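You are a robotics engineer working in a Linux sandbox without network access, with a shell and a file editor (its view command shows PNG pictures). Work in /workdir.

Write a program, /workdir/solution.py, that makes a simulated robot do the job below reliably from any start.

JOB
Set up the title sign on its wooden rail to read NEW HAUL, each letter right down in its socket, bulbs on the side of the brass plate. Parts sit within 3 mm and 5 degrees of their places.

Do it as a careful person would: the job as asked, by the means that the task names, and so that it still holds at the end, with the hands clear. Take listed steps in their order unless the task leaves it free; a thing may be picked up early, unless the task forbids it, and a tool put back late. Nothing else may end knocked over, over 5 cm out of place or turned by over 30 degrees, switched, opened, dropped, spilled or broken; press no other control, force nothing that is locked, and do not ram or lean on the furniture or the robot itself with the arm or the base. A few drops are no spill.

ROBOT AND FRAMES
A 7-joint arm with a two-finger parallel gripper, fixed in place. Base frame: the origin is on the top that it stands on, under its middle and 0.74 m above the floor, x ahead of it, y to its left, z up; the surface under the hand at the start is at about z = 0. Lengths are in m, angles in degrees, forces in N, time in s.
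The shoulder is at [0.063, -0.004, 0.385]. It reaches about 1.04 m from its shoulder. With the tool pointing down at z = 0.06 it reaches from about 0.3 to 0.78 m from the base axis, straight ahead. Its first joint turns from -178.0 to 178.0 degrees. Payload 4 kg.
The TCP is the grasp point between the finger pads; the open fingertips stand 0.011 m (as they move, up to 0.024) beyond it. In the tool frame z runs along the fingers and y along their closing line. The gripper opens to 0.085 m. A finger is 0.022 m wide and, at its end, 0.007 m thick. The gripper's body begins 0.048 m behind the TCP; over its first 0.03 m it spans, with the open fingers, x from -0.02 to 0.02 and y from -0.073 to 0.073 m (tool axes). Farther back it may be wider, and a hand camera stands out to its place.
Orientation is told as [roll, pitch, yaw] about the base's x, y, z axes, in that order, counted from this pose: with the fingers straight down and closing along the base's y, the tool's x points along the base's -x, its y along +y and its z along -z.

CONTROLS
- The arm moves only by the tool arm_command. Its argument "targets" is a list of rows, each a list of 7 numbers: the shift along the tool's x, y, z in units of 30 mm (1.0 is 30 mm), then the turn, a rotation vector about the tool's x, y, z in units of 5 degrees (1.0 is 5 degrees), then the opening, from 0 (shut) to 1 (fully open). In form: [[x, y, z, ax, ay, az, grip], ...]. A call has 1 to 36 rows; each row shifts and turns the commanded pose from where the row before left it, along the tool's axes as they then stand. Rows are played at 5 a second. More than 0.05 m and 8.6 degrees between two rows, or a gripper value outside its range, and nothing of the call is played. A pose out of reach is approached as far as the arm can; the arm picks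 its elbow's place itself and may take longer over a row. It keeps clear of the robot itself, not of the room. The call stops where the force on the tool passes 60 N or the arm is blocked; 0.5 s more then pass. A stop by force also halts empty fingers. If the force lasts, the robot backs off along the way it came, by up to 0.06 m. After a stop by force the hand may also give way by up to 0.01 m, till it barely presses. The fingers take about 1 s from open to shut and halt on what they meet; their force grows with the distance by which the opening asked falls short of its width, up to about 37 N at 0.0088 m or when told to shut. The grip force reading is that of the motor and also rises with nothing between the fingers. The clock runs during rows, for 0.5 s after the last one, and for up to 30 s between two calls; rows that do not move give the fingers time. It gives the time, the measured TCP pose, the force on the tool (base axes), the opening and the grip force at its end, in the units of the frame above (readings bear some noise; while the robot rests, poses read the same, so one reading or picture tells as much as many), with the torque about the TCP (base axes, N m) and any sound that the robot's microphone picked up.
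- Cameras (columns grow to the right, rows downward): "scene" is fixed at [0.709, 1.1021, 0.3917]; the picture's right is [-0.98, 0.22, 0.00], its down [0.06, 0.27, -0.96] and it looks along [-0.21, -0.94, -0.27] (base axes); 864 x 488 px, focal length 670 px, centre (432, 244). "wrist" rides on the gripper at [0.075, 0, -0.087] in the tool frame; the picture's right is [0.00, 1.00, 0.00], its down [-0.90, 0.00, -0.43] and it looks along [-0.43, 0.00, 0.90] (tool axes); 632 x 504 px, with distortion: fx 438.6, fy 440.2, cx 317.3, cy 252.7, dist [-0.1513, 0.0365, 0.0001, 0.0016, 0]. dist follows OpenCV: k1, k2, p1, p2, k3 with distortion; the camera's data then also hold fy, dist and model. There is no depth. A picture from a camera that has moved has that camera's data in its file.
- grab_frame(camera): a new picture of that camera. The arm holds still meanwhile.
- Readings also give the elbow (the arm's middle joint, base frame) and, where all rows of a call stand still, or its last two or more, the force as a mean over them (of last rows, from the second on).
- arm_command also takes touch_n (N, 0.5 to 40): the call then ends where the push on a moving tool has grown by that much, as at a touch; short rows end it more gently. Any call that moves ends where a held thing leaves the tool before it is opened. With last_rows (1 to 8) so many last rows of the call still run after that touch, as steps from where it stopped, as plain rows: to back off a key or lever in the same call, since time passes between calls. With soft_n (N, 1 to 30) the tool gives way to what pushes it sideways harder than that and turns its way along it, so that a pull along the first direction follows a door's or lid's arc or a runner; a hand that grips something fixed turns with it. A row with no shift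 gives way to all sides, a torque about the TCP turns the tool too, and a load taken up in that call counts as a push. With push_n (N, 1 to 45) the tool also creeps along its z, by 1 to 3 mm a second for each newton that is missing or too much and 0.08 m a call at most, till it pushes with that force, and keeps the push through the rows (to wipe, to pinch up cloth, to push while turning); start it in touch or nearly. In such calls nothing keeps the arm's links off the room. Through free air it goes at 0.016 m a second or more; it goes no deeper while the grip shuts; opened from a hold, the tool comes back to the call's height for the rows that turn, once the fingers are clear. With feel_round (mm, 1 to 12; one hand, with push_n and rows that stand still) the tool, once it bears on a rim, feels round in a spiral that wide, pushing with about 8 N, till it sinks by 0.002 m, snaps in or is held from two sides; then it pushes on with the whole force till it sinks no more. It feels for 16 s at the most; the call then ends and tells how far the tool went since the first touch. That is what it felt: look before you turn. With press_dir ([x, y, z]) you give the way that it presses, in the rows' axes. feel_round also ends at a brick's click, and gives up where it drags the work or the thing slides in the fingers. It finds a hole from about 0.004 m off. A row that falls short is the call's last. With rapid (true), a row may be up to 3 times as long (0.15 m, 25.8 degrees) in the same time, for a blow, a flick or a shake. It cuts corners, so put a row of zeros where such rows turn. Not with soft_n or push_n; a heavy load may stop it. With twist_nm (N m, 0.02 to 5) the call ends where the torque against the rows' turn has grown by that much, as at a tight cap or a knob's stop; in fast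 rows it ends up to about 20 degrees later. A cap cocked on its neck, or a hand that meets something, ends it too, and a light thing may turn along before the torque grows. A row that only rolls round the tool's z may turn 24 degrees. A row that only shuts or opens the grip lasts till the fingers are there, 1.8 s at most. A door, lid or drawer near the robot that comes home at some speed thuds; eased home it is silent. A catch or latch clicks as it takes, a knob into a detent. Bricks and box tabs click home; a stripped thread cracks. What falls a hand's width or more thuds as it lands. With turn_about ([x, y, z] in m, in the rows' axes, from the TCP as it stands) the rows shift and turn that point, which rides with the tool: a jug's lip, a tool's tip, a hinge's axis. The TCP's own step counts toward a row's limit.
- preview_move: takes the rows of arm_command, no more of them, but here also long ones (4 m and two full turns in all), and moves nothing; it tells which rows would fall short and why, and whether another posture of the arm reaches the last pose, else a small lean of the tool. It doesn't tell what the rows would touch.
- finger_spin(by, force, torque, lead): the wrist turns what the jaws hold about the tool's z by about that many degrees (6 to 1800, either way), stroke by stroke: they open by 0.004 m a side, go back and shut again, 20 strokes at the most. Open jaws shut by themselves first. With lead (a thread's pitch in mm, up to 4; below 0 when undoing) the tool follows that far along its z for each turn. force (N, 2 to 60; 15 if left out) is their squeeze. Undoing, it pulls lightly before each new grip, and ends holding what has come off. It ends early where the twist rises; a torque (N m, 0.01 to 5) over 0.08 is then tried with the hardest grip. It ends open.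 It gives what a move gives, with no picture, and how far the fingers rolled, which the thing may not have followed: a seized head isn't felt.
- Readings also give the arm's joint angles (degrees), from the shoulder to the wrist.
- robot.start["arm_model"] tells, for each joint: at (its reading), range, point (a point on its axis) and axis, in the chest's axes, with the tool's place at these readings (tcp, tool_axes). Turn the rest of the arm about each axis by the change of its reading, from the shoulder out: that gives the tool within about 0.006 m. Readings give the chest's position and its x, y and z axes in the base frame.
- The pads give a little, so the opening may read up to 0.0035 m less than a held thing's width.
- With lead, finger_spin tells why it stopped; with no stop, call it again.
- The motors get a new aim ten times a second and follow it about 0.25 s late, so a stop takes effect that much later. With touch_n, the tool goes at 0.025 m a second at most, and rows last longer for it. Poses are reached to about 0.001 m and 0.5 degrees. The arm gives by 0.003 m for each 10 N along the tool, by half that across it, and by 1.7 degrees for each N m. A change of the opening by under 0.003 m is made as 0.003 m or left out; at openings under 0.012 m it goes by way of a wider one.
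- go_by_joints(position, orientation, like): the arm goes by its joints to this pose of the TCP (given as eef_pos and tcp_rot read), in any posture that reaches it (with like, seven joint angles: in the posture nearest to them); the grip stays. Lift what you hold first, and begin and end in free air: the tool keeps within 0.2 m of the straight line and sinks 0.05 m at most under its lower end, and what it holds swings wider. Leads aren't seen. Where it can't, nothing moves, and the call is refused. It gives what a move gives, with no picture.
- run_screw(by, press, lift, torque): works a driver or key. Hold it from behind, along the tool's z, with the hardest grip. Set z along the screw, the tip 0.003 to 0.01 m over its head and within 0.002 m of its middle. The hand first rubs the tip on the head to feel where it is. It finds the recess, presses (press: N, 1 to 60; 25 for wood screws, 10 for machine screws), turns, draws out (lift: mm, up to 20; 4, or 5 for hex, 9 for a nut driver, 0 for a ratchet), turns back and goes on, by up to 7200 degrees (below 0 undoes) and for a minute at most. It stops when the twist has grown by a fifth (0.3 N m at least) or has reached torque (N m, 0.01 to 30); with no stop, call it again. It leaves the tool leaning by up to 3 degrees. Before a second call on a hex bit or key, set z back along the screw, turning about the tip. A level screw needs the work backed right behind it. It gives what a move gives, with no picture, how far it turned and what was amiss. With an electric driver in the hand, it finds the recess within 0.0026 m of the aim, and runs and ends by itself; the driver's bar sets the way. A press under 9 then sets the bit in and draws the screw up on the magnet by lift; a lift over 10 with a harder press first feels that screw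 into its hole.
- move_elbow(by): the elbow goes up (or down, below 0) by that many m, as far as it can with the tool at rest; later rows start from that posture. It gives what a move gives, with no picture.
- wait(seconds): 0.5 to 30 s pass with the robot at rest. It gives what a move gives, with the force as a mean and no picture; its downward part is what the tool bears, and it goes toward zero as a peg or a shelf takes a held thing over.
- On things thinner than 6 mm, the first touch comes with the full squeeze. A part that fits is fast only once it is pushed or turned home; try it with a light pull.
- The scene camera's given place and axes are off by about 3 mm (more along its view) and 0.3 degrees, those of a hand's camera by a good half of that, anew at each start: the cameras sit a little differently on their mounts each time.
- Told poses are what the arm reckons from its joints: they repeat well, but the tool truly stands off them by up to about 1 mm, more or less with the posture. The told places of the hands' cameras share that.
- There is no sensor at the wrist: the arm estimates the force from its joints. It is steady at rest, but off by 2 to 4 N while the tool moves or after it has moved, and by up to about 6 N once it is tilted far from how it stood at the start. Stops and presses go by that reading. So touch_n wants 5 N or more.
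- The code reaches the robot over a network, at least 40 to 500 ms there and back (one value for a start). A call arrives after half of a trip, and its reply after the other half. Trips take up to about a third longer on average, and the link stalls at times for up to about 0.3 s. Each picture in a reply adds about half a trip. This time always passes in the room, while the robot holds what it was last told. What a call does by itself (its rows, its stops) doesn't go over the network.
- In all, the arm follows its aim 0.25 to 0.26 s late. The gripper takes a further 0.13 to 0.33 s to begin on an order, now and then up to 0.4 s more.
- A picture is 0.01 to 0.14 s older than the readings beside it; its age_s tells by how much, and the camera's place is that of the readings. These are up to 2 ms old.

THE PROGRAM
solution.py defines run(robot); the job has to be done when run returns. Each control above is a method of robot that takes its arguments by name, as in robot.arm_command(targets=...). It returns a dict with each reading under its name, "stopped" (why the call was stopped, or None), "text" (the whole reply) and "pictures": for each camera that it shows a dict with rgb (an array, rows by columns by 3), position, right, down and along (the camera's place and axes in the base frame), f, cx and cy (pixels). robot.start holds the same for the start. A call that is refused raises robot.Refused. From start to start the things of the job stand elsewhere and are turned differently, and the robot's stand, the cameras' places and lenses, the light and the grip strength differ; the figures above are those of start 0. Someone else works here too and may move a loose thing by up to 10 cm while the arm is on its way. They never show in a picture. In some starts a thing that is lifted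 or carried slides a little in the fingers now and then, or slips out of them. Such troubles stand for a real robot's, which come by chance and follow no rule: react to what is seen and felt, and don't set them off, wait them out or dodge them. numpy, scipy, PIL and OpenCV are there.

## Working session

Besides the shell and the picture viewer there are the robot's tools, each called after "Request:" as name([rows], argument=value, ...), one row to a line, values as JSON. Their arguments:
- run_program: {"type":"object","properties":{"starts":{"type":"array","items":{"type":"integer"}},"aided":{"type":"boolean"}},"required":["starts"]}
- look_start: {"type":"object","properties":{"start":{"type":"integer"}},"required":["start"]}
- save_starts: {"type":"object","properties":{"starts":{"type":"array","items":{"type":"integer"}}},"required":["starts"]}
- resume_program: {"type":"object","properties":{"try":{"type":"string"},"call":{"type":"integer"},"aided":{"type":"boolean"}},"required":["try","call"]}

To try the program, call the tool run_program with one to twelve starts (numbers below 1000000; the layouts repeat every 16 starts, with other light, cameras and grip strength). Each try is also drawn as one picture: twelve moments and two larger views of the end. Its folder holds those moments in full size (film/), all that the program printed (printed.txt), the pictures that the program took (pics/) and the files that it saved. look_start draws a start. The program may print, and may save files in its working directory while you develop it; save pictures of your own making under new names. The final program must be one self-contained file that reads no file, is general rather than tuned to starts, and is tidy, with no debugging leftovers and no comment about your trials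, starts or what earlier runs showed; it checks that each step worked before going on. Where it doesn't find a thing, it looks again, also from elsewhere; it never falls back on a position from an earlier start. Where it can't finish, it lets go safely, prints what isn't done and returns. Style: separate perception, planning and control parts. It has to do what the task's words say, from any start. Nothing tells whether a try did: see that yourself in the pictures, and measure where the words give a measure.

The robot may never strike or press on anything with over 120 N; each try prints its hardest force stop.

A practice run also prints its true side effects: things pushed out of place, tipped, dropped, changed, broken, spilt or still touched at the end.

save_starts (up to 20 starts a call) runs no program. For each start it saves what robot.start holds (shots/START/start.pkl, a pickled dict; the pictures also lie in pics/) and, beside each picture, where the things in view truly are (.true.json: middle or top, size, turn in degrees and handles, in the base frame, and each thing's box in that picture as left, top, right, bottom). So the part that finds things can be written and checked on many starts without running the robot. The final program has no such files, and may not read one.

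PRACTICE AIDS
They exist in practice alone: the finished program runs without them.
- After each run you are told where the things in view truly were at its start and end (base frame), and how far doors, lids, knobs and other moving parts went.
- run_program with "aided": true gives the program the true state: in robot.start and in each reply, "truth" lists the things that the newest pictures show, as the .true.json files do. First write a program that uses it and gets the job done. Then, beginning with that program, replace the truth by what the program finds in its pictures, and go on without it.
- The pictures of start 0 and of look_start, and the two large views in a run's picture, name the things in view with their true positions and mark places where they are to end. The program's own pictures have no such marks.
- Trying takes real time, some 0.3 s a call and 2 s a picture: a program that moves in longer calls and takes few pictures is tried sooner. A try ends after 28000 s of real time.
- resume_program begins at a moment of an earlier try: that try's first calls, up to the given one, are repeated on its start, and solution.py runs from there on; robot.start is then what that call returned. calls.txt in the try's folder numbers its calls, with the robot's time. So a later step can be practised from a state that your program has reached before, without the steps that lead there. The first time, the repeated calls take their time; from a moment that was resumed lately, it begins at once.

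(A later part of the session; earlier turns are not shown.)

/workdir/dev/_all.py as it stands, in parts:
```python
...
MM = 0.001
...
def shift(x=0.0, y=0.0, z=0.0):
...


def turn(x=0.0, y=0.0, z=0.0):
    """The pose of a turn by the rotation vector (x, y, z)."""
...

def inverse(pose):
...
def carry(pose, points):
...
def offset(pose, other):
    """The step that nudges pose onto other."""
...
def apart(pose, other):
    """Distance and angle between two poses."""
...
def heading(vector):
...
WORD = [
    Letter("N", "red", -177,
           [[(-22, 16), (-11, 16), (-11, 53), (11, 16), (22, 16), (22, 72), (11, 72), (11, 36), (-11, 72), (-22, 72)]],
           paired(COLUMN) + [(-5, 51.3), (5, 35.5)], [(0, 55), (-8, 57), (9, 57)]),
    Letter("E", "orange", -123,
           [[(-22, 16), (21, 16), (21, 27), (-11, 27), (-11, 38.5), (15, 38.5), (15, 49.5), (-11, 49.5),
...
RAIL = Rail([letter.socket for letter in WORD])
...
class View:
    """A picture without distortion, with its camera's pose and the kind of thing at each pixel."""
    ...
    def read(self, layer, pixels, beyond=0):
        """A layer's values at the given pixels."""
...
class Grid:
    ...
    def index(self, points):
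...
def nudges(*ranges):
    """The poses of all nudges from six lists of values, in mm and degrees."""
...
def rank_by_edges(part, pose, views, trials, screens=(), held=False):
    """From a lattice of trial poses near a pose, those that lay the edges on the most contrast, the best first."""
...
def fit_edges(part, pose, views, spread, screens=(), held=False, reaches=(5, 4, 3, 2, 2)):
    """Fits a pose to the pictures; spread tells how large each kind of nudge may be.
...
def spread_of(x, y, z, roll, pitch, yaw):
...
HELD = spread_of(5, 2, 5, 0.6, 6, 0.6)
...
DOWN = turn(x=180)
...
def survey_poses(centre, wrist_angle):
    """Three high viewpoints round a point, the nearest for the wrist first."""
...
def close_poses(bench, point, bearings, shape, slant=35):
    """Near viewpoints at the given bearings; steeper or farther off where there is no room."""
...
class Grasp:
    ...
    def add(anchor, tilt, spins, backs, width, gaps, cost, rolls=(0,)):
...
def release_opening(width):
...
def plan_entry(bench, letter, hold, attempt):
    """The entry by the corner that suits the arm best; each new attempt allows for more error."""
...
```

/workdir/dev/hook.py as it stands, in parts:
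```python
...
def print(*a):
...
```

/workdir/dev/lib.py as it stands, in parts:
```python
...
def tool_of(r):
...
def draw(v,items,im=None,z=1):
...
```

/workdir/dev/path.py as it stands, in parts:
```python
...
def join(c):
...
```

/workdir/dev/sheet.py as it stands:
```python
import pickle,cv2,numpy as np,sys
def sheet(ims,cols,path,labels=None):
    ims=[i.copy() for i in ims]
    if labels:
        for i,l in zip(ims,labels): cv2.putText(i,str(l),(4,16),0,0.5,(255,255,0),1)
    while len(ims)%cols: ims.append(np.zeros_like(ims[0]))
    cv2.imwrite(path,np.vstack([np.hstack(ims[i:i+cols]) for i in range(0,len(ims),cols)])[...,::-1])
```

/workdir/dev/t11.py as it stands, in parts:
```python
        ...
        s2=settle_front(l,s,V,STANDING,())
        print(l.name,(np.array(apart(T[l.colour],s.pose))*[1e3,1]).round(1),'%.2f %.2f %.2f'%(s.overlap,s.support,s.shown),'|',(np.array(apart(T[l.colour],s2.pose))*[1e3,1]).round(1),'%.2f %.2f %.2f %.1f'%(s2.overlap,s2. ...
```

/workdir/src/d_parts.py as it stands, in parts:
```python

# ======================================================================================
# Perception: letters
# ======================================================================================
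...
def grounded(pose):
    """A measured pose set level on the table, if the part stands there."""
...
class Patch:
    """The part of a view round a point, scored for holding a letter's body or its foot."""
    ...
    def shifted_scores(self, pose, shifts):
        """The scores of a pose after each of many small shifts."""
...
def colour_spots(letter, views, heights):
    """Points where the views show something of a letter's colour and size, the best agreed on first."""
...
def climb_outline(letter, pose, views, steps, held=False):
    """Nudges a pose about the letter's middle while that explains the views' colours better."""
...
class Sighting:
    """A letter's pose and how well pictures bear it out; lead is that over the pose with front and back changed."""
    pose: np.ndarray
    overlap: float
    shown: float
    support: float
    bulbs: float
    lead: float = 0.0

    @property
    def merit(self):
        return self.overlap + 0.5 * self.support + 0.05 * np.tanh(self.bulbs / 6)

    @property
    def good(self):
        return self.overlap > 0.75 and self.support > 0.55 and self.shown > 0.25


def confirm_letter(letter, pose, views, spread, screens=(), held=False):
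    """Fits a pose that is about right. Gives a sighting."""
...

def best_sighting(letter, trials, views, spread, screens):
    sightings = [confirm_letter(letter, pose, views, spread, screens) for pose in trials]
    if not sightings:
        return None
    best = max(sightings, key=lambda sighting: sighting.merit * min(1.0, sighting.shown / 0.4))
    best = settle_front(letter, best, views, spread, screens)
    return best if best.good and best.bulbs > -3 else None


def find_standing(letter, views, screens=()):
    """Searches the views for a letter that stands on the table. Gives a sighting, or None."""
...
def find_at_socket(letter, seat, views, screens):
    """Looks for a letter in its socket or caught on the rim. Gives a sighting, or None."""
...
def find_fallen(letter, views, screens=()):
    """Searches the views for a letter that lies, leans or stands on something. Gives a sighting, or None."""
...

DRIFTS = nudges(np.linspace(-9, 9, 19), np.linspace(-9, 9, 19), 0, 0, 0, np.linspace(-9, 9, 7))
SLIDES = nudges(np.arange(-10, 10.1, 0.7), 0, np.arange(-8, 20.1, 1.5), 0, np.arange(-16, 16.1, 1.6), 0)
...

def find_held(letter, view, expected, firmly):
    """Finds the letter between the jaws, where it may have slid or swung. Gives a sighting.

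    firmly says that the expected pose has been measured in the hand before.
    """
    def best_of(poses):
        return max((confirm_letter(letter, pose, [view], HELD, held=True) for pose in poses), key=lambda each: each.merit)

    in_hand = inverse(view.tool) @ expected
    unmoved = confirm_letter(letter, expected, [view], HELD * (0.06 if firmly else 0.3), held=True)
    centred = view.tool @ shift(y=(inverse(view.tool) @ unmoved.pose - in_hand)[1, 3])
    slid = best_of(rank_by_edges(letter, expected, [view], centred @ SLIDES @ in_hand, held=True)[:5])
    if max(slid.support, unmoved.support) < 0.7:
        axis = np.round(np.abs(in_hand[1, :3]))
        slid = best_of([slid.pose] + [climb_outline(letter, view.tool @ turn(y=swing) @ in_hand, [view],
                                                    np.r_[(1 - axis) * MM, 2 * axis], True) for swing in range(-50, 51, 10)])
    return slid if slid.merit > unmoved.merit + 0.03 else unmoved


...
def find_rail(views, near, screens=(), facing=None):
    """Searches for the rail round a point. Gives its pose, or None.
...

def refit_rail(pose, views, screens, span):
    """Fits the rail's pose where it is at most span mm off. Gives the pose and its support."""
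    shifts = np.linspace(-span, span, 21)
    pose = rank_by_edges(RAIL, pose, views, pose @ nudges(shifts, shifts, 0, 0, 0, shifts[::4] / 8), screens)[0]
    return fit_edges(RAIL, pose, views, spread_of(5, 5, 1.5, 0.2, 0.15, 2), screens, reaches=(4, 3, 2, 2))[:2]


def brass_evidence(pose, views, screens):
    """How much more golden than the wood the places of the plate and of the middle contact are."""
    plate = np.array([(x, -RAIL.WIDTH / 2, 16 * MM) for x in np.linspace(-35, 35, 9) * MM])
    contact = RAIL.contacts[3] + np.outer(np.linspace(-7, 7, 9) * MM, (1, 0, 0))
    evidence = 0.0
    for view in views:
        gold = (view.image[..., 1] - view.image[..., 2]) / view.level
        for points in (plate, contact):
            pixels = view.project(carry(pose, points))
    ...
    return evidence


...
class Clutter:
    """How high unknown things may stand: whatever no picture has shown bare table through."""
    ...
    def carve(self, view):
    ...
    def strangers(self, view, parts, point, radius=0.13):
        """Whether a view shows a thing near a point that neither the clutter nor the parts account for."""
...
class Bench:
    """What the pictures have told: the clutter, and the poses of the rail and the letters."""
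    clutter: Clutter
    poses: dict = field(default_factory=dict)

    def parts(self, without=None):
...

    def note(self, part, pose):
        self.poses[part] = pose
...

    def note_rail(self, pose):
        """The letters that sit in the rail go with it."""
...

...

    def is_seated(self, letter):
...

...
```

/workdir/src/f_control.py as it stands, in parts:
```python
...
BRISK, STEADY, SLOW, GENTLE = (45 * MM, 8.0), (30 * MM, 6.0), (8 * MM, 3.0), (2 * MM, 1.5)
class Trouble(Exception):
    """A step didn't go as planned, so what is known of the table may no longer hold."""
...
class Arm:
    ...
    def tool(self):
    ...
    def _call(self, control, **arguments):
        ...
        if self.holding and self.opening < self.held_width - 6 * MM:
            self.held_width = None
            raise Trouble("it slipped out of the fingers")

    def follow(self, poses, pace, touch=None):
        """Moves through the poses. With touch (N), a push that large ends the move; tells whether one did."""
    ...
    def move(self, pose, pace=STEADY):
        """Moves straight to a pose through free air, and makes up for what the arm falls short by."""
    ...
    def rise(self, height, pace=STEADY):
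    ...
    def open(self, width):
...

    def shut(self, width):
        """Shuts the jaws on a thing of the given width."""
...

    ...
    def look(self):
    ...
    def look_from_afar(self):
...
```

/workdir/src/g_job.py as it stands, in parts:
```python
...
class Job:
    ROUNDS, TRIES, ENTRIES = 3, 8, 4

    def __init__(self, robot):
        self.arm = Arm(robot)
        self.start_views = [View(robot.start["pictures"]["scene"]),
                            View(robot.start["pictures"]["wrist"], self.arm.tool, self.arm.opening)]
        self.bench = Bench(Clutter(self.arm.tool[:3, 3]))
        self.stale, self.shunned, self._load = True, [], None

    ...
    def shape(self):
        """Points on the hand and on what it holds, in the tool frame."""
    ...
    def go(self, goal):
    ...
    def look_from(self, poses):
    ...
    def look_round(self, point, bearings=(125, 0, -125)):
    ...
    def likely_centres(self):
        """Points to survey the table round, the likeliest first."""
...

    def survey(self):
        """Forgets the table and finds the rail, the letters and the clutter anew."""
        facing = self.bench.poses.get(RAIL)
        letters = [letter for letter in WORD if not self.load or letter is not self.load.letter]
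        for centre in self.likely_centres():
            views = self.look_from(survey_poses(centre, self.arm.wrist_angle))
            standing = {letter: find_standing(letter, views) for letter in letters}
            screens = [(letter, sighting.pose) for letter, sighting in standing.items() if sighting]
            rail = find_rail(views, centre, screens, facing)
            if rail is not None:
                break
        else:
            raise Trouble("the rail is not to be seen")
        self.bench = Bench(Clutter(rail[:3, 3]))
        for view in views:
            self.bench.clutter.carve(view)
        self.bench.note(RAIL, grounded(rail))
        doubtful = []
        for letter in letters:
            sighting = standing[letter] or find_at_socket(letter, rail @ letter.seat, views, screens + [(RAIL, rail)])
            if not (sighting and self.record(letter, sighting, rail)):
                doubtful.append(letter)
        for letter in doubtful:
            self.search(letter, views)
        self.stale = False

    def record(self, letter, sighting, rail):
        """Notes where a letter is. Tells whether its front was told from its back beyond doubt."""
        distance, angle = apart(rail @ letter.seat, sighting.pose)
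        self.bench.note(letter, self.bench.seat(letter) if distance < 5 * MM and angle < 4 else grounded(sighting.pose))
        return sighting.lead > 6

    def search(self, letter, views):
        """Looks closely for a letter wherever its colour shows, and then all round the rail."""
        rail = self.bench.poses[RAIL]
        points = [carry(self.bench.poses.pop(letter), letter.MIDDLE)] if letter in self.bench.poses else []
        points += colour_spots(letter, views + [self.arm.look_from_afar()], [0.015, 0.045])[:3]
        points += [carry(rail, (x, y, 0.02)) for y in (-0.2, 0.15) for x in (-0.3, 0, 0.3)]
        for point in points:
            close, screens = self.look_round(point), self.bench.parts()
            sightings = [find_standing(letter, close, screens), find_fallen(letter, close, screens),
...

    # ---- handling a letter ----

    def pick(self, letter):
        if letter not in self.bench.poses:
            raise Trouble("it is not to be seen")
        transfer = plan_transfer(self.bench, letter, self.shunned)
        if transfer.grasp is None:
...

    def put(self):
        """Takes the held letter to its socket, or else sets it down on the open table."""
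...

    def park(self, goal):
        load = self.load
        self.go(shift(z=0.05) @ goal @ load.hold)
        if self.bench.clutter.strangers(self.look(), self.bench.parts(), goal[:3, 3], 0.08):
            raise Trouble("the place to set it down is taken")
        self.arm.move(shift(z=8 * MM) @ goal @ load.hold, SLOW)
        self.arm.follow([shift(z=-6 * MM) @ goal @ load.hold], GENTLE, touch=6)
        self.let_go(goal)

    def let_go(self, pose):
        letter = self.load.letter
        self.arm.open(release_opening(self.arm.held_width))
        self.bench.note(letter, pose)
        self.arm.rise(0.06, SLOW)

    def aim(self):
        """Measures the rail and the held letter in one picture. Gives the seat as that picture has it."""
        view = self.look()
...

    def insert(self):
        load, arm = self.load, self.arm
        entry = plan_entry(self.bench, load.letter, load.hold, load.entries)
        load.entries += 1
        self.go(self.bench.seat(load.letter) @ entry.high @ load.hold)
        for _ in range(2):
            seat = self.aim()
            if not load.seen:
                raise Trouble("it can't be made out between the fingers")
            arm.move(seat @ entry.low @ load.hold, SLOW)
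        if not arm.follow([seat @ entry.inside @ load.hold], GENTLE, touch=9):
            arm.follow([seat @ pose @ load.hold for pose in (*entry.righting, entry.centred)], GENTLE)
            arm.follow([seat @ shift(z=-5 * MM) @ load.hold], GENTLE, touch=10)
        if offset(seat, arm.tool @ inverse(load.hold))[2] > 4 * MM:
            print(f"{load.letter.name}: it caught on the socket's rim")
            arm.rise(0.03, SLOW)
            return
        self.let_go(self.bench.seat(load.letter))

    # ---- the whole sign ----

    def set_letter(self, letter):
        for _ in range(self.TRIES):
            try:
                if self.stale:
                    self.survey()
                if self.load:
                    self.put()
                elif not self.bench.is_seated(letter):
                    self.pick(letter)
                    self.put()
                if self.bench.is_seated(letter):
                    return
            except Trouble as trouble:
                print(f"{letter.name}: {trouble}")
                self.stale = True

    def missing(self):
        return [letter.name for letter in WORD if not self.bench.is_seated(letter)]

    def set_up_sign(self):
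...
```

View /workdir/v/a.png

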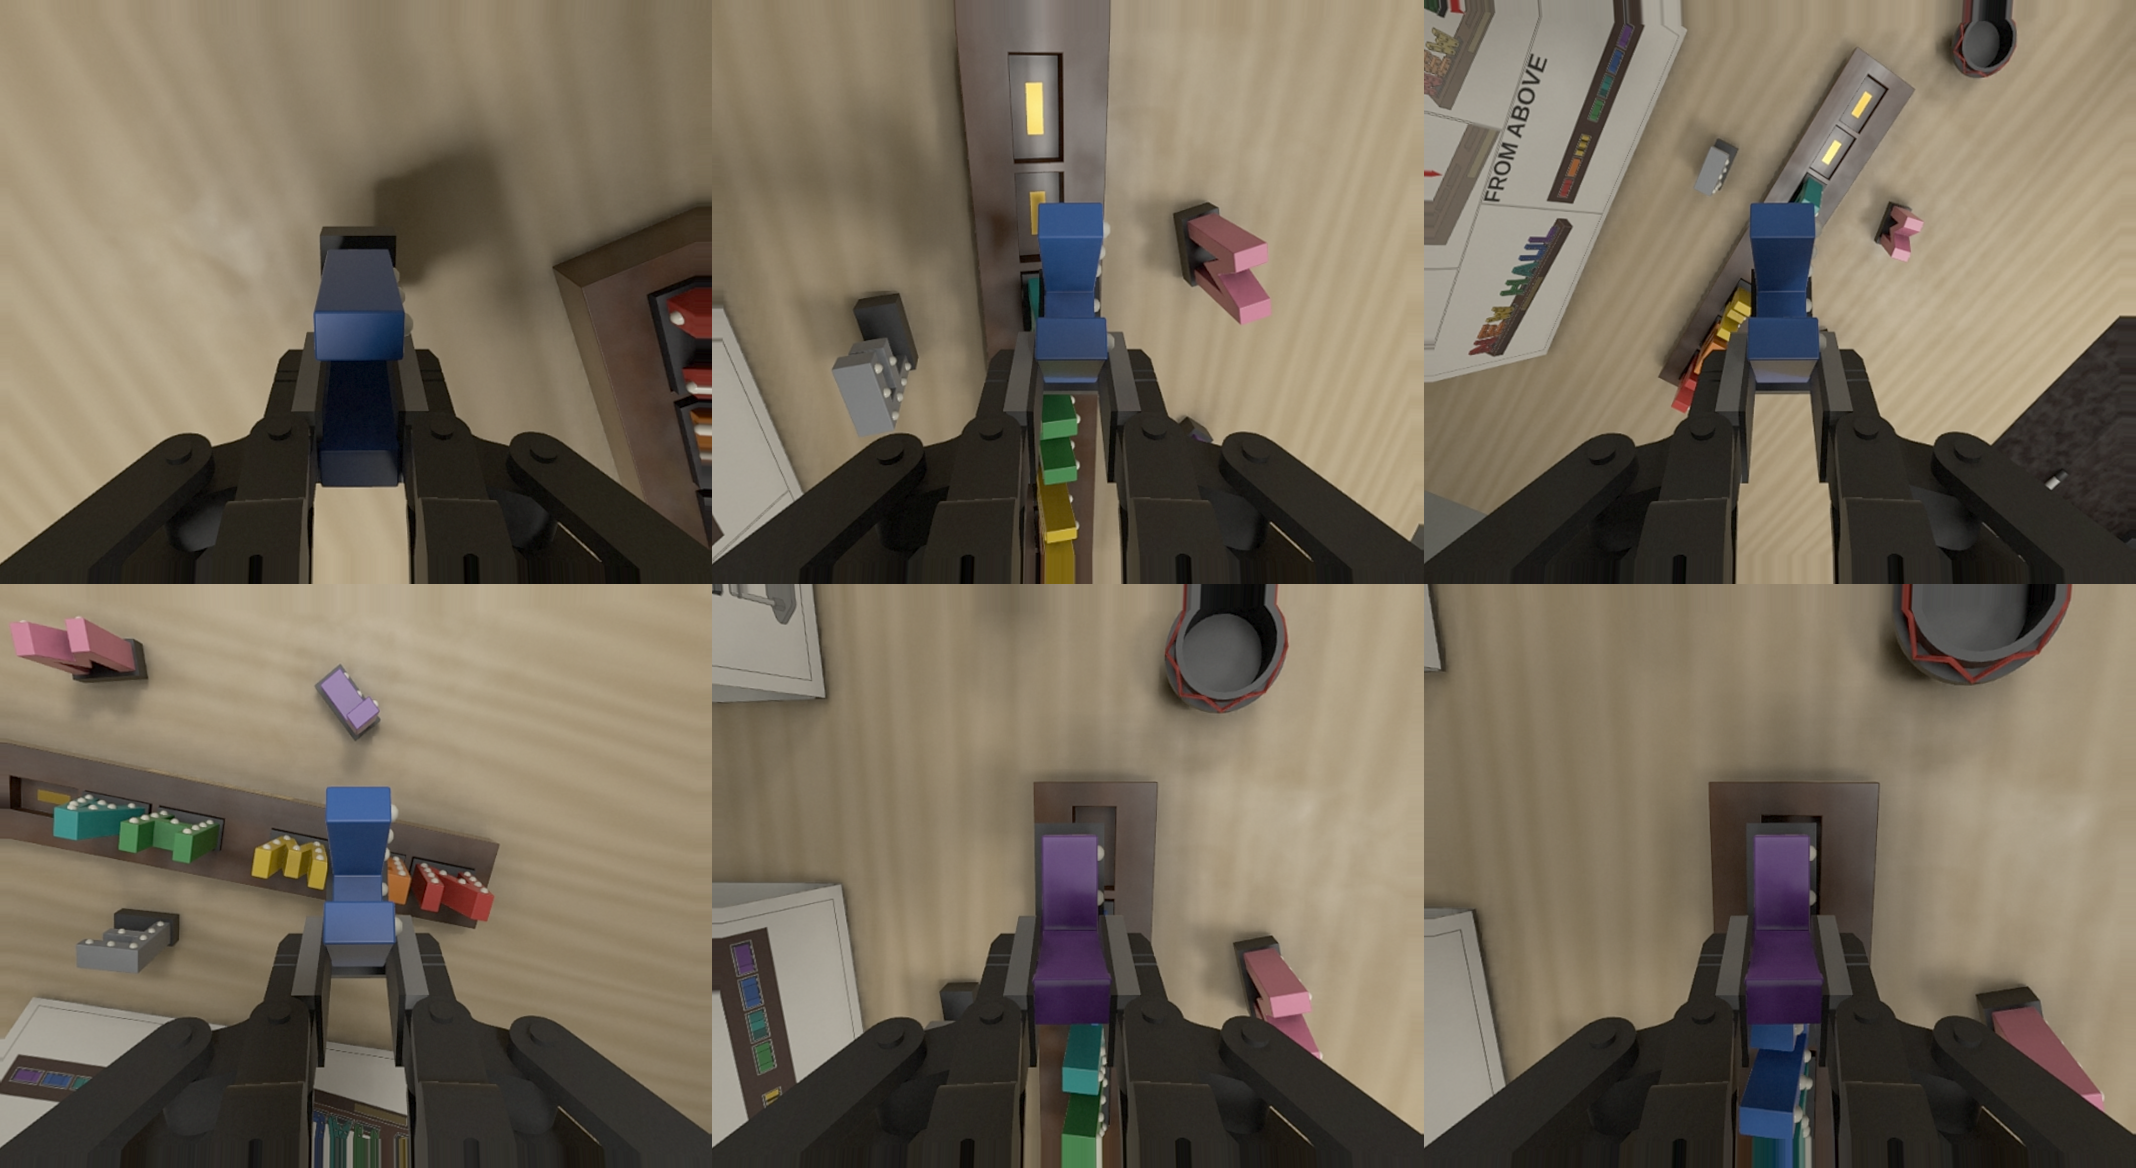

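```bash
cd /workdir && python - <<'E'
p='src/d_parts.py'; s=open(p).read()
a=s.index('def find_held'); b=s.index('# ======================================================================================\n# Perception: the rail')
s=s[:a]+'''def match_swings(letter, view, in_hand):
    """Poses that explain a view's colours after a large slide or swing in the plane of the pads."""
    middle, axis = carry(in_hand, letter.MIDDLE), np.round(np.abs(in_hand[1, :3]))
    shifts = np.outer(np.arange(-30, 31, 2) * MM, view.tool[:3, 0])
    for depth in np.array([-12, 0, 12, 24, 36]) * MM:
        centre = view.tool @ shift(*middle + (0, 0, depth))
        patch = Patch(view, letter, centre[:3, 3], held=True)
        poses = [centre @ turn(y=swing) @ shift(*-middle) @ in_hand for swing in range(-90, 91, 9)]
        scores = np.array([patch.shifted_scores(pose, shifts) for pose in poses])
        for row in np.argsort(-scores.max(1))[:3]:
            pose = shift(*shifts[scores[row].argmax()]) @ poses[row]
            yield climb_outline(letter, pose, [view], np.r_[(1 - axis) * MM, 2 * axis], held=True)


def find_held(letter, view, expected, firmly):
    """Finds the letter between the jaws, where it may have slid or swung. Gives a sighting.

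    firmly says that the expected pose has been measured in the hand before.
    """
    def best_of(poses):
        return max((confirm_letter(letter, pose, [view], HELD, held=True) for pose in poses), key=lambda each: each.merit)

    in_hand = inverse(view.tool) @ expected
    unmoved = confirm_letter(letter, expected, [view], HELD * (0.06 if firmly else 0.3), held=True)
    centred = view.tool @ shift(y=(inverse(view.tool) @ unmoved.pose - in_hand)[1, 3])
    slid = best_of(rank_by_edges(letter, expected, [view], centred @ SLIDES @ in_hand, held=True)[:5])
    if max(slid.support, unmoved.support) < 0.7:
        slid = best_of([slid.pose, *match_swings(letter, view, in_hand)])
    return slid if slid.merit > unmoved.merit + 0.03 else unmoved


'''+s[b:]
a=s.index('def refit_rail'); b=s.index('def brass_evidence')
s=s[:a]+'''def refit_rail(pose, views, screens, span):
    """Fits the rail's pose where it is at most span mm off. Gives the pose and its support."""
    shifts = np.linspace(-span, span, 21)
    trials = rank_by_edges(RAIL, pose, views, pose @ nudges(shifts, shifts, 0, 0, 0, shifts[::4] / 8), screens)
    fits = [fit_edges(RAIL, trial, views, spread_of(5, 5, 1.5, 0.2, 0.15, 2), screens, reaches=(4, 3, 2, 2))[:2]
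            for trial in (pose, *trials[:2])]
    return max(fits, key=lambda fit: fit[1] - 0.1 * apart(pose, fit[0])[0] / (span * MM))


'''+s[b:]
s=s.replace('''def best_sighting(letter, trials, views, spread, screens):
    sightings = [confirm_letter(letter, pose, views, spread, screens) for pose in trials]
    if not sightings:
        return None
    best = max(sightings, key=lambda sighting: sighting.merit * min(1.0, sighting.shown / 0.4))
''','''def best_sighting(letter, trials, views, spread, screens):
    """The best sighting from trial poses, or None. Of nearly equal ones the earliest counts."""
    sightings = [confirm_letter(letter, pose, views, spread, screens) for pose in trials]
    if not sightings:
        return None
    merits = np.array([sighting.merit * min(1.0, sighting.shown / 0.4) for sighting in sightings])
    best = sightings[np.argmax(merits > merits.max() - 0.02)]
''')
s=s.replace('''    clutter: Clutter
    poses: dict = field(default_factory=dict)
''','''    clutter: Clutter
    poses: dict = field(default_factory=dict)
''')
open(p,'w').write(s)

p='src/f_control.py'; s=open(p).read()
s=s.replace('''            self.held_width = None
            raise Trouble("it slipped''','''            self.release()
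            raise Trouble("it slipped''')
s=s.replace('''    def shut(self, width):''','''    def release(self):
        self.open(release_opening(self.held_width))

    def shut(self, width):''')
open(p,'w').write(s)

p='src/g_job.py'; s=open(p).read()
s=s.replace("ROUNDS, TRIES, ENTRIES = 3, 8, 4","ROUNDS, TRIES, ENTRIES = 3, 10, 4")
s=s.replace('''        self.start_views = [View(robot.start["pictures"]["scene"]),
                            View(robot.start["pictures"]["wrist"], self.arm.tool, self.arm.opening)]
''','''        self.overview = [View(robot.start["pictures"]["scene"]),
                         View(robot.start["pictures"]["wrist"], self.arm.tool, self.arm.opening)]
''').replace('self.start_views','self.overview')
s=s.replace("self.stale, self.shunned, self._load = True, [], None","self.stale, self.unsure, self.shunned, self._load = True, set(), [], None")
a=s.index('    def survey(self)'); b=s.index('    # ---- handling a letter')
s=s[:a]+'''    def survey(self):
        """Finds the rail, the letters and the clutter anew."""
        letters = [letter for letter in WORD if not self.load or letter is not self.load.letter]
        for centre in self.likely_centres():
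            views = self.look_from(survey_poses(centre, self.arm.wrist_angle))
            standing = {letter: find_standing(letter, views) for letter in letters}
            screens = [(letter, sighting.pose) for letter, sighting in standing.items() if sighting]
            rail = find_rail(views, centre, screens, self.bench.poses.get(RAIL))
            if rail is not None:
                break
        else:
            raise Trouble("the rail is not to be seen")
        seated = list(filter(self.bench.is_seated, letters))
        self.overview, self.bench, self.stale = views, Bench(Clutter(rail[:3, 3])), False
        for view in views:
            self.bench.clutter.carve(view)
        self.bench.note(RAIL, grounded(rail))
        for letter, sighting in standing.items():
            if sighting and RAIL.hull[0].distance(carry(inverse(rail), sighting.pose[:3, 3])) > 5 * MM:
                self.record(letter, sighting, rail)
            elif letter in seated:
                self.bench.note(letter, self.bench.seat(letter))

    def record(self, letter, sighting, rail):
        """Notes where a letter is, and whether its front was told from its back beyond doubt."""
        distance, angle = apart(rail @ letter.seat, sighting.pose)
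        self.bench.note(letter, self.bench.seat(letter) if distance < 4.5 * MM and angle < 4 else grounded(sighting.pose))
        (self.unsure.discard if sighting.lead > 6 else self.unsure.add)(letter)

    def search(self, letter):
        """Looks closely for a letter: where it was seen, wherever its colour shows, and all round the rail."""
        rail = self.bench.poses[RAIL]
        points = [carry(self.bench.poses[letter], letter.MIDDLE)] if letter in self.bench.poses else []
        points += colour_spots(letter, self.overview + [self.arm.look_from_afar()], [0.015, 0.045])[:3]
        points += [carry(rail, (x, y, 0.02)) for y in (-0.2, 0.15) for x in (-0.3, 0, 0.3)]
        for point in points:
            views, screens = self.look_round(point), self.bench.parts(letter)
            sighting = find_anyhow(letter, self.bench.seat(letter), views, screens) if len(views) > 1 else None
            if sighting:
                rail, _ = refit_rail(rail, views, self.bench.parts(RAIL), 2)
                self.record(letter, sighting, rail)
                self.unsure.discard(letter)
                return
        raise Trouble("it is not to be seen")

    def inspect(self):
        """Looks at the sign from the front, and notes each letter that doesn't sit as it should."""
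        rail = self.bench.poses[RAIL]
        front = heading(-rail[:3, 1])
        views = self.look_from([pose for x, aside in ((-0.11, 15), (0, 0), (0.11, -15))
                                for pose in close_poses(self.bench, carry(rail, (x, 0, 0.05)), [front + aside], self.shape(), 50)])
        rail, support = refit_rail(rail, views, self.bench.parts(RAIL), 6)
        if support < 0.5:
            raise Trouble("the rail is no longer where it was")
        self.bench.note_rail(rail)
        for letter in filter(self.bench.is_seated, WORD):
            sighting = find_at_socket(letter, rail @ letter.seat, views, self.bench.parts(letter))
            self.unsure.add(letter)
            if sighting:
                self.record(letter, sighting, rail)

'''+s[b:]
s=s.replace('''        if letter not in self.bench.poses:
            raise Trouble("it is not to be seen")
        transfer =''','''        transfer =''')
a=s.index('    def park(self'); b=s.index('    def aim(self')
s=s[:a]+'''    def park(self, goal):
        load, planned = self.load, self.load.hold
        self.go(shift(z=0.06) @ goal @ planned)
        if self.bench.clutter.strangers(self.look(), self.bench.parts(), goal[:3, 3], 0.08):
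            raise Trouble("the place to set it down is taken")
        if apart(planned, load.hold)[1] > 10:
            return
        self.arm.move(shift(z=0.03) @ goal @ load.hold, SLOW)
        self.arm.follow([shift(z=-6 * MM) @ goal @ load.hold], GENTLE, touch=6)
        self.let_go(goal)

    def let_go(self, pose):
        self.bench.note(self.load.letter, pose)
        self.arm.release()
        self.arm.rise(0.06, SLOW)

'''+s[b:]
a=s.index('    def insert(self')
s=s[:a]+'''    def insert(self):
        """One attempt at the socket. The letter stays in the fingers unless it went in."""
        load, planned, arm = self.load, self.load.hold, self.arm
        entry = plan_entry(self.bench, load.letter, planned, load.entries)
        self.go(self.bench.seat(load.letter) @ entry.high @ planned)
        for _ in range(2):
            seat = self.aim()
            load.seating = load.seen
            if not load.seen or apart(planned, load.hold)[1] > 10:
                return
            arm.move(seat @ entry.low @ load.hold, SLOW)
        load.entries += 1
        if not arm.follow([seat @ entry.inside @ load.hold], GENTLE, touch=9):
            arm.follow([seat @ pose @ load.hold for pose in (*entry.righting, entry.centred)], GENTLE)
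            arm.follow([seat @ shift(z=-5 * MM) @ load.hold], GENTLE, touch=10)
            self.look()
        distance, angle = apart(seat, arm.tool @ inverse(load.hold))
        if distance < 6 * MM and angle < 5:
            self.let_go(self.bench.seat(load.letter))
        else:
            print(f"{load.letter.name}: it caught on the socket's rim")
            arm.rise(0.03, SLOW)

    # ---- the whole sign ----

    def is_set(self, letter):
        return self.bench.is_seated(letter) and letter not in self.unsure

    def set_letter(self, letter):
        troubled = False
        for _ in range(self.TRIES):
            try:
                if self.stale:
                    self.survey()
                if not self.load and (troubled or letter in self.unsure or letter not in self.bench.poses):
                    self.search(letter)
                if not self.load and not self.is_set(letter):
                    self.pick(letter)
                if self.load:
                    self.put()
                if self.is_set(letter):
                    return
                troubled = False
            except Trouble as trouble:
                print(f"{letter.name}: {trouble}")
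                self.stale = troubled = True

    def missing(self):
        return [letter.name for letter in WORD if not self.is_set(letter)]

    def set_up_sign(self):
        for _ in range(self.ROUNDS):
            for letter in WORD:
                self.set_letter(letter)
            if RAIL not in self.bench.poses:
                return
            try:
                self.inspect()
            except Trouble as trouble:
                print(trouble)
                self.stale = True
            if not self.stale and not self.missing():
                return


def run(robot):
    job = Job(robot)
    job.set_up_sign()
    print("Not done: " + " ".join(job.missing()) if job.missing() else "The sign reads NEW HAUL.")
'''
open(p,'w').write(s)

p='src/d_parts.py'; s=open(p).read()
s=s.replace('''DRIFTS = nudges''','''def find_anyhow(letter, seat, views, screens):
    """The best sighting of a letter in any position, or None. The plainer explanation wins a near tie."""
    sightings = (find_at_socket(letter, seat, views, screens), find_standing(letter, views, screens),
                 find_fallen(letter, views, screens))
    merits = [sighting.merit + bonus if sighting else 0 for sighting, bonus in zip(sightings, (0.04, 0.03, 0))]
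    return sightings[np.argmax(merits)]


DRIFTS = nudges''')
open(p,'w').write(s)
E
cat > dev/t14.py <<'E'
from lib import *
L,V=load('011_start1')
idx=[i for i,r in enumerate(L) if i and r.get('pictures') and 'wrist' in r['pictures']]
l=WORD[5]; v0=V[idx.index(203)]; hold=shift(-.012,0,.055)@turn(y=-5)@DOWN
g=find_held(l,v0,v0.tool@inverse(hold),False); hold=inverse(g.pose)@v0.tool; ims=[]
for i in (209,212,216,224):
    v=V[idx.index(i)]; t=time.time(); g=find_held(l,v,v.tool@inverse(hold),True); print(i,'%.2f %.2f'%(g.overlap,g.support),offset(hold,inverse(g.pose)@v.tool)*[1e3,1e3,1e3,1,1,1],time.time()-t)
    ims.append(draw(v,[(l,g.pose)],z=2)[300:900,550:900])
L,V=load('010_start2'); v=V[-1]; l=WORD[2]
exp=v.tool@inverse(tool_of(L[192]))@shift(.6598,.0952,.0086)@turn(1.1,94.8,151.1)
g=find_held(l,v,exp,False); print(g.overlap,g.support)
sheet(ims,4,'v/a.png')
E
python dev/t14.py
```

```text
209 0.96 0.91 [-21.311   0.593 -10.053  -0.403  39.183   0.077] 0.8221445083618164
212 0.93 0.97 [-21.115   0.975 -10.006  -0.397  38.702   0.068] 1.1923012733459473
216 0.93 0.92 [-21.738  -0.524 -12.991  -0.441  36.43    0.066] 1.124635934829712
224 0.96 0.92 [-21.088   0.143 -10.811  -0.482  39.27    0.101] 1.11820650100708
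0.9070777844920563 0.4746136865342163
```

```bash
cd /workdir && ls && wc -l src/*.py && cat dev/build.sh && cat dev/hook.py && cat src/a_geometry.py src/b_models.py
```

```text
dev
pics
runs
shots
solution.py
src
start0
v
  132 src/a_geometry.py
  108 src/b_models.py
  279 src/c_perception.py
  440 src/d_parts.py
  291 src/e_planning.py
  138 src/f_control.py
  277 src/g_job.py
 1665 total
#!/bin/bash
cd /workdir; cat src/*.py "$@" > solution.py; python -c "import solution" && wc -l solution.py


# ---- development hook: logs every call ----
import pickle, time, traceback, sys
class Spy:
    def __init__(self, robot):
        self.r = robot; self.start = robot.start; self.Refused = robot.Refused; self.log = [robot.start]
    def __getattr__(self, name):
        f = getattr(self.r, name)
        def call(**k):
            r = f(**k)
            fr = sys._getframe(1); names = []
            while fr:
                if fr.f_code.co_name in ('pick', 'park', 'insert', 'survey', 'search', 'inspect', 'aim', 'let_go', 'go', 'move', 'rise', 'open', 'shut'): names.append(fr.f_code.co_name)
                fr = fr.f_back
            r['tag'] = '/'.join(names[::-1]); r['call'] = name; r['args'] = k
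            self.log.append(r); return r
        return call
NOTES = []
def note(*a): NOTES.append(' '.join(str(x) for x in a))
def _wrap(name, show):
    f = globals()[name]
    def g(*a, **k):
        r = f(*a, **k)
        note('%3d' % (len(SPY.log) - 1), name, show(r, *a)); return r
    globals()[name] = g
_U = np.array([1e3, 1e3, 1e3, 1, 1, 1])
def _f(v): return '[' + ' '.join('%.1f' % x for x in v) + ']'
def _s(s): return 'None' if s is None else 'ov %.2f sup %.2f shown %.1f bulbs %.0f lead %.0f at %s' % (s.overlap, s.support, s.shown, s.bulbs, s.lead, _f(offset(np.eye(4), s.pose) * _U))
for _n in ('find_standing', 'find_fallen', 'find_at_socket'): _wrap(_n, lambda r, l, *a: l.name + ' ' + _s(r))
_wrap('track_letter', lambda r, l, p, *a: l.name + ' ' + _s(r) + ' moved ' + _f(offset(p, r.pose) * _U))
_wrap('find_held', lambda r, l, v, p, *a: l.name + ' ov %.2f sup %.2f' % (r.overlap, r.support) + ' moved ' + _f(offset(p, r.pose) * _U))
_wrap('refit_rail', lambda r, p, *a: 'sup %.2f moved ' % r[1] + _f(offset(p, r[0]) * _U))
_wrap('plan_transfer', lambda t, b, l, *a: l.name + (' NONE' if t.grasp is None else ' seat %s cost %.1f hold %s roll %.0f open %.0f' % (t.seating, t.cost, _f(offset(DOWN, t.grasp.hold) * _U), apart(t.grasp.hold, t.grasp.approach)[1], t.grasp.opening * 1e3)))
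_print = print
def print(*a):
    note('%3d' % (len(SPY.log) - 1), 'PRINT', *a); _print(len(SPY.log) - 1, *a)
_run = run
def run(robot):
    global SPY
    SPY = Spy(robot)
    try:
        _run(SPY)
    except Exception:
        _print(traceback.format_exc())
    _print('calls', len(SPY.log), 'clock', [r['clock'] for r in SPY.log if 'clock' in r][-1], 'cpu %.0f' % time.process_time())
    open('notes.txt', 'w').write('\n'.join(NOTES) + '\n')
    pickle.dump(SPY.log, open('log.pkl', 'wb'))
"""Sets up the title sign: NEW HAUL on the wooden rail, bulbs towards the brass plate.

Parts of this file: geometry and part models, perception, planning, control, the job.
Poses are 4 x 4 matrices in the base frame, lengths are in m and angles in degrees.
"""
import itertools
from dataclasses import dataclass, field, replace
from functools import lru_cache

import cv2
import numpy as np
from scipy import ndimage
from scipy.spatial import cKDTree
from scipy.spatial.transform import Rotation

MM = 0.001


# ======================================================================================
# Geometry
# ======================================================================================

def shift(x=0.0, y=0.0, z=0.0):
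    pose = np.eye(4)
    pose[:3, 3] = x, y, z
    return pose


def turn(x=0.0, y=0.0, z=0.0):
    """The pose of a turn by the rotation vector (x, y, z)."""
    pose = np.eye(4)
    pose[:3, :3] = cv2.Rodrigues(np.radians(np.array([x, y, z], float)))[0]
    return pose


def inverse(pose):
    result = np.eye(4)
    result[:3, :3] = pose[:3, :3].T
    result[:3, 3] = -pose[:3, :3].T @ pose[:3, 3]
    return result


def carry(pose, points):
    return np.asarray(points) @ pose[:3, :3].T + pose[:3, 3]


def nudge(pose, step):
    """The pose shifted by step[:3] and turned by step[3:], along its own axes."""
    return pose @ shift(*step[:3]) @ turn(*step[3:])


def offset(pose, other):
    """The step that nudges pose onto other."""
    relative = inverse(pose) @ other
    return np.r_[relative[:3, 3], Rotation.from_matrix(relative[:3, :3]).as_rotvec(degrees=True)]


def apart(pose, other):
    """Distance and angle between two poses."""
    step = offset(pose, other)
    return np.linalg.norm(step[:3]), np.linalg.norm(step[3:])


def heading(vector):
    return np.degrees(np.arctan2(vector[1], vector[0]))


def wrap(angle):
    return (angle + 180.0) % 360.0 - 180.0


def unit(vectors):
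    return vectors / np.maximum(np.linalg.norm(vectors, axis=-1, keepdims=True), 1e-12)


class Solid:
    """A convex prism: a polygon in the x-z plane, drawn out from y0 to y1."""

    def __init__(self, polygon, y0, y1):
        polygon = np.asarray(polygon, float)
        self.corners = np.array([(x, y, z) for y in (y0, y1) for x, z in polygon])
        normals, levels = [(0, -1, 0), (0, 1, 0)], [-y0, y1]
        for a, b in zip(polygon, np.roll(polygon, -1, 0)):
            if np.linalg.norm(b - a) > 1e-7:
                normal = unit(np.array([b[1] - a[1], a[0] - b[0]]))
                normal *= np.sign(normal @ (a - polygon.mean(0)))
                normals.append((normal[0], 0, normal[1]))
                levels.append(normal @ a)
        self.normals, self.levels = np.array(normals, float), np.array(levels)

    def crossed(self, eye, points, margin=0.0):
        """How far each sight line from eye to a point runs inside the solid, grown by a margin."""
        lines = points - eye
        rate = lines @ self.normals.T
        rate[np.abs(rate) < 1e-12] = 1e-12
        at = (self.levels + margin - self.normals @ eye) / rate
        enter = np.where(rate < 0, at, 0.0).max(1).clip(0, None)
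        leave = np.where(rate > 0, at, 1.0).min(1).clip(None, 1)
        return (leave - enter).clip(0, None) * np.linalg.norm(lines, axis=1)

    def distance(self, points):
        """A lower bound of each point's distance from the solid, below 0 inside."""
        return (points @ self.normals.T - self.levels).max(-1)


def box(x0, x1, y0, y1, z0, z1):
    return Solid([(x0, z0), (x1, z0), (x1, z1), (x0, z1)], y0, y1)


def ring(points):
    return list(zip(points, points[1:] + points[:1]))


def rectangle(x0, x1, y0, y1, z):
    return ring([(x0, y0, z), (x1, y0, z), (x1, y1, z), (x0, y1, z)])


def prism_edges(polygon, y0, y1):
    return (ring([(x, y0, z) for x, z in polygon]) + ring([(x, y1, z) for x, z in polygon])
            + [((x, y0, z), (x, y1, z)) for x, z in polygon])


def trapezoids(loops):
    """Cuts an outline with holes into level trapezoids."""
    sides = [(a, b) for loop in loops for a, b in ring(loop) if a[1] != b[1]]
    levels = sorted({z for loop in loops for _, z in loop})
    for low, high in zip(levels, levels[1:]):
        cuts = sorted(([a[0] + (b[0] - a[0]) * (z - a[1]) / (b[1] - a[1]) for z in (low, high)]
                       for a, b in sides if min(a[1], b[1]) <= low and max(a[1], b[1]) >= high), key=sum)
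        for left, right in zip(cuts[::2], cuts[1::2]):
            yield [(left[0], low), (right[0], low), (right[1], high), (left[1], high)]


# ======================================================================================
# Part models. A part's x runs the way one reads, its y to the back, its z up.
# ======================================================================================

def mirrored(half):
    return half + [(-x, z) for x, z in reversed(half) if x]


def paired(half):
    return half + [(-x, z) for x, z in half if x]


class Letter:
    """A coloured letter with bulbs on its front, on a black foot. Figures come in mm."""
    HEIGHT, THICKNESS = 72 * MM, 18 * MM
    FOOT_LENGTH, FOOT_WIDTH, FOOT_HEIGHT = 48 * MM, 24 * MM, 16 * MM
    BULB_RADIUS = 2.8 * MM
    MIDDLE = np.array([0, 0, 36 * MM])

    def __init__(self, name, colour, socket, outline, bulbs, grips):
        self.name, self.colour, self.socket = name, colour, socket * MM
        loops = [[(x * MM, z * MM) for x, z in loop] for loop in outline]
        half = self.THICKNESS / 2
        x, y = self.FOOT_LENGTH / 2, self.FOOT_WIDTH / 2
        foot = [(-x, 2 * MM), (x, 2 * MM), (x, self.FOOT_HEIGHT), (-x, self.FOOT_HEIGHT)]
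        self.foot = Solid(foot, -y, y)
        self.strokes = [Solid(piece, -half, half) for piece in trapezoids(loops)]
        self.solids = [self.foot] + self.strokes
        self.pieces = np.array([solid.corners for solid in self.solids])
        self.hull = [box(-x, x, -y, y, 0, self.FOOT_HEIGHT), box(-x, x, -y, half, 0, self.HEIGHT)]
        self.edges = np.array(sum((prism_edges(loop, -half, half) for loop in loops), prism_edges(foot, -y, y)))
        self.bulbs = np.array([(x * MM, -half - 1.8 * MM, z * MM) for x, z in bulbs])
        self.grips = [(x * MM, z * MM) for x, z in grips]
        self.corners = np.unique(self.edges.reshape(-1, 3), axis=0)
        self.seat = shift(self.socket, 0, Rail.HEIGHT - Rail.SOCKET_DEPTH)


class Rail:
    LENGTH, WIDTH, HEIGHT = 430 * MM, 70 * MM, 30 * MM
    SOCKET_LENGTH, SOCKET_WIDTH, SOCKET_DEPTH = 49.2 * MM, 25.2 * MM, 12 * MM
    MIDDLE = np.array([0, 0, 15 * MM])
    name = "rail"

    def __init__(self, sockets):
        x, y, top, floor = self.LENGTH / 2, self.WIDTH / 2, self.HEIGHT, self.HEIGHT - self.SOCKET_DEPTH
        dx, dy = self.SOCKET_LENGTH / 2, self.SOCKET_WIDTH / 2
        edges = prism_edges([(-x, 3 * MM), (x, 3 * MM), (x, top), (-x, top)], -y, y)
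        for at in sockets:
            edges += rectangle(at - dx, at + dx, -dy, dy, top) + rectangle(at - dx, at + dx, -dy, dy, floor)
            edges += rectangle(at - 12 * MM, at + 12 * MM, -4 * MM, 4 * MM, floor + 0.3 * MM)
        self.edges = np.array(edges)
        walls = np.array([-x] + [at + side for at in sockets for side in (-dx, dx)] + [x]).reshape(-1, 2)
        self.solids = [box(-x, x, -y, y, 3 * MM, floor), box(-x, x, -y, -dy, floor, top),
                       box(-x, x, dy, y, floor, top)] + [box(a, b, -dy, dy, floor, top) for a, b in walls]
        self.hull = [box(-x, x, -y, y, 0, top)]
        self.contacts = np.array([(at, 0, floor) for at in sockets])


class Hand:
    """The gripper's shape at an opening, in the tool frame."""
    FULL_OPENING = 85 * MM
    CAMERA, CAMERA_SLANT = np.array([75, 0, -87]) * MM, 25.5

    def __init__(self, opening):
        h = opening / MM / 2
        tip = np.sqrt(57.1 ** 2 - (h - 5.5) ** 2) - 33.1
        finger = [(11, [(h, tip), (h + 7, tip), (h + 7, tip - 38), (h, tip - 38)]),
                  (8, [(h + 7, tip - 3), (h + 14, tip - 6), (h + 18, tip - 38), (h + 7, tip - 38)]),
                  (20, [(h + 1, tip - 39), (h + 18, tip - 36), (40, -90), (6, -90)]),
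                  (14, [(h + 14, tip - 39), (h + 34, tip - 40), (72, -82), (40, -90)])]
        links = [(depth, [(side * y, z) for y, z in corners]) for depth, corners in finger for side in (-1, 1)]
        self.tip = tip * MM
        self.pieces = np.array([[(x, y, z) for x in (-depth, depth) for y, z in corners] for depth, corners in links]) * MM
        self.hull = [box(*np.c_[pad.min(0), pad.max(0)].ravel()) for pad in self.pieces[:2]]
        points = [(x, *point) for depth, corners in links for x in (-depth, 0, depth) for a, b in ring(corners)
                  for point in np.linspace(a, b, 2 + int(np.hypot(*np.subtract(a, b)) / 11))[1:]]
        for z, radius in ((-80, 25), (-103, 39), (-137, 49), (-180, 49), (-230, 49), (-300, 52)):
            points += [(radius * np.cos(a), radius * np.sin(a), z) for a in np.radians(range(0, 360, 24))]
        points += itertools.product((58, 78, 98), (-16, 0, 16), (-80, -100, -120))
        points += itertools.product((-58, -35), (-16, 0, 16), (-83, -121))
        points += itertools.product((-20, 0, 20), (-12, 0, 12), (-62,))
        self.surface = np.array(points) * MM


COLUMN = [(16.5, z) for z in (21.5, 36.3, 51, 65.7)]
LEFT_COLUMN = [(-x, z) for x, z in COLUMN]
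WORD = [
    Letter("N", "red", -177,
           [[(-22, 16), (-11, 16), (-11, 53), (11, 16), (22, 16), (22, 72), (11, 72), (11, 36), (-11, 72), (-22, 72)]],
           paired(COLUMN) + [(-5, 51.3), (5, 35.5)], [(0, 55), (-8, 57), (9, 57)]),
    Letter("E", "orange", -123,
           [[(-22, 16), (21, 16), (21, 27), (-11, 27), (-11, 38.5), (15, 38.5), (15, 49.5), (-11, 49.5),
             (-11, 61.3), (21, 61.3), (21, 72), (-22, 72)]],
           LEFT_COLUMN + [(-1, 66), (14, 66), (3, 44), (-1, 21.5), (14, 21.5)], [(0, 57), (-9, 57), (7, 57)]),
    Letter("W", "yellow", -69, [mirrored([(0, 40.8), (6, 16), (16, 16), (23, 72), (13, 72), (9, 39.5), (4.5, 58)])],
           paired([(17, 66), (14.6, 45), (11, 23), (0, 51)]), [(0, 55), (-9, 57), (9, 57)]),
    Letter("H", "green", 15, [mirrored([(11, 38.5), (11, 16), (22, 16), (22, 72), (11, 72), (11, 49.5)])],
           paired(COLUMN + [(0, 44)]), [(-6, 55), (6, 55), (-11, 57), (11, 57)]),
    Letter("A", "teal", 69, [mirrored([(7.8, 28.3), (11.2, 16), (22, 16), (7, 72)]), mirrored([(5.2, 38.2), (0, 58.4)])],
           paired([(0, 65.5), (6, 53.5), (10, 38), (0, 32.5), (15, 21.5)]), [(0, 55), (-6, 55), (6, 55)]),
    Letter("U", "blue", 123, [mirrored([(13, 16), (22, 25), (22, 72), (11, 72), (11, 27)])],
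           paired([(16.5, 65.5), (16.5, 49.5), (16.5, 33.5), (7, 21)]), [(-12, 55), (12, 55)]),
    Letter("L", "purple", 177, [[(-22, 16), (20, 16), (20, 27), (-11, 27), (-11, 72), (-22, 72)]],
           LEFT_COLUMN + [(-1, 21.5), (14, 21.5)], [(-12, 55), (-16, 57)]),
]
RAIL = Rail([letter.socket for letter in WORD])
```

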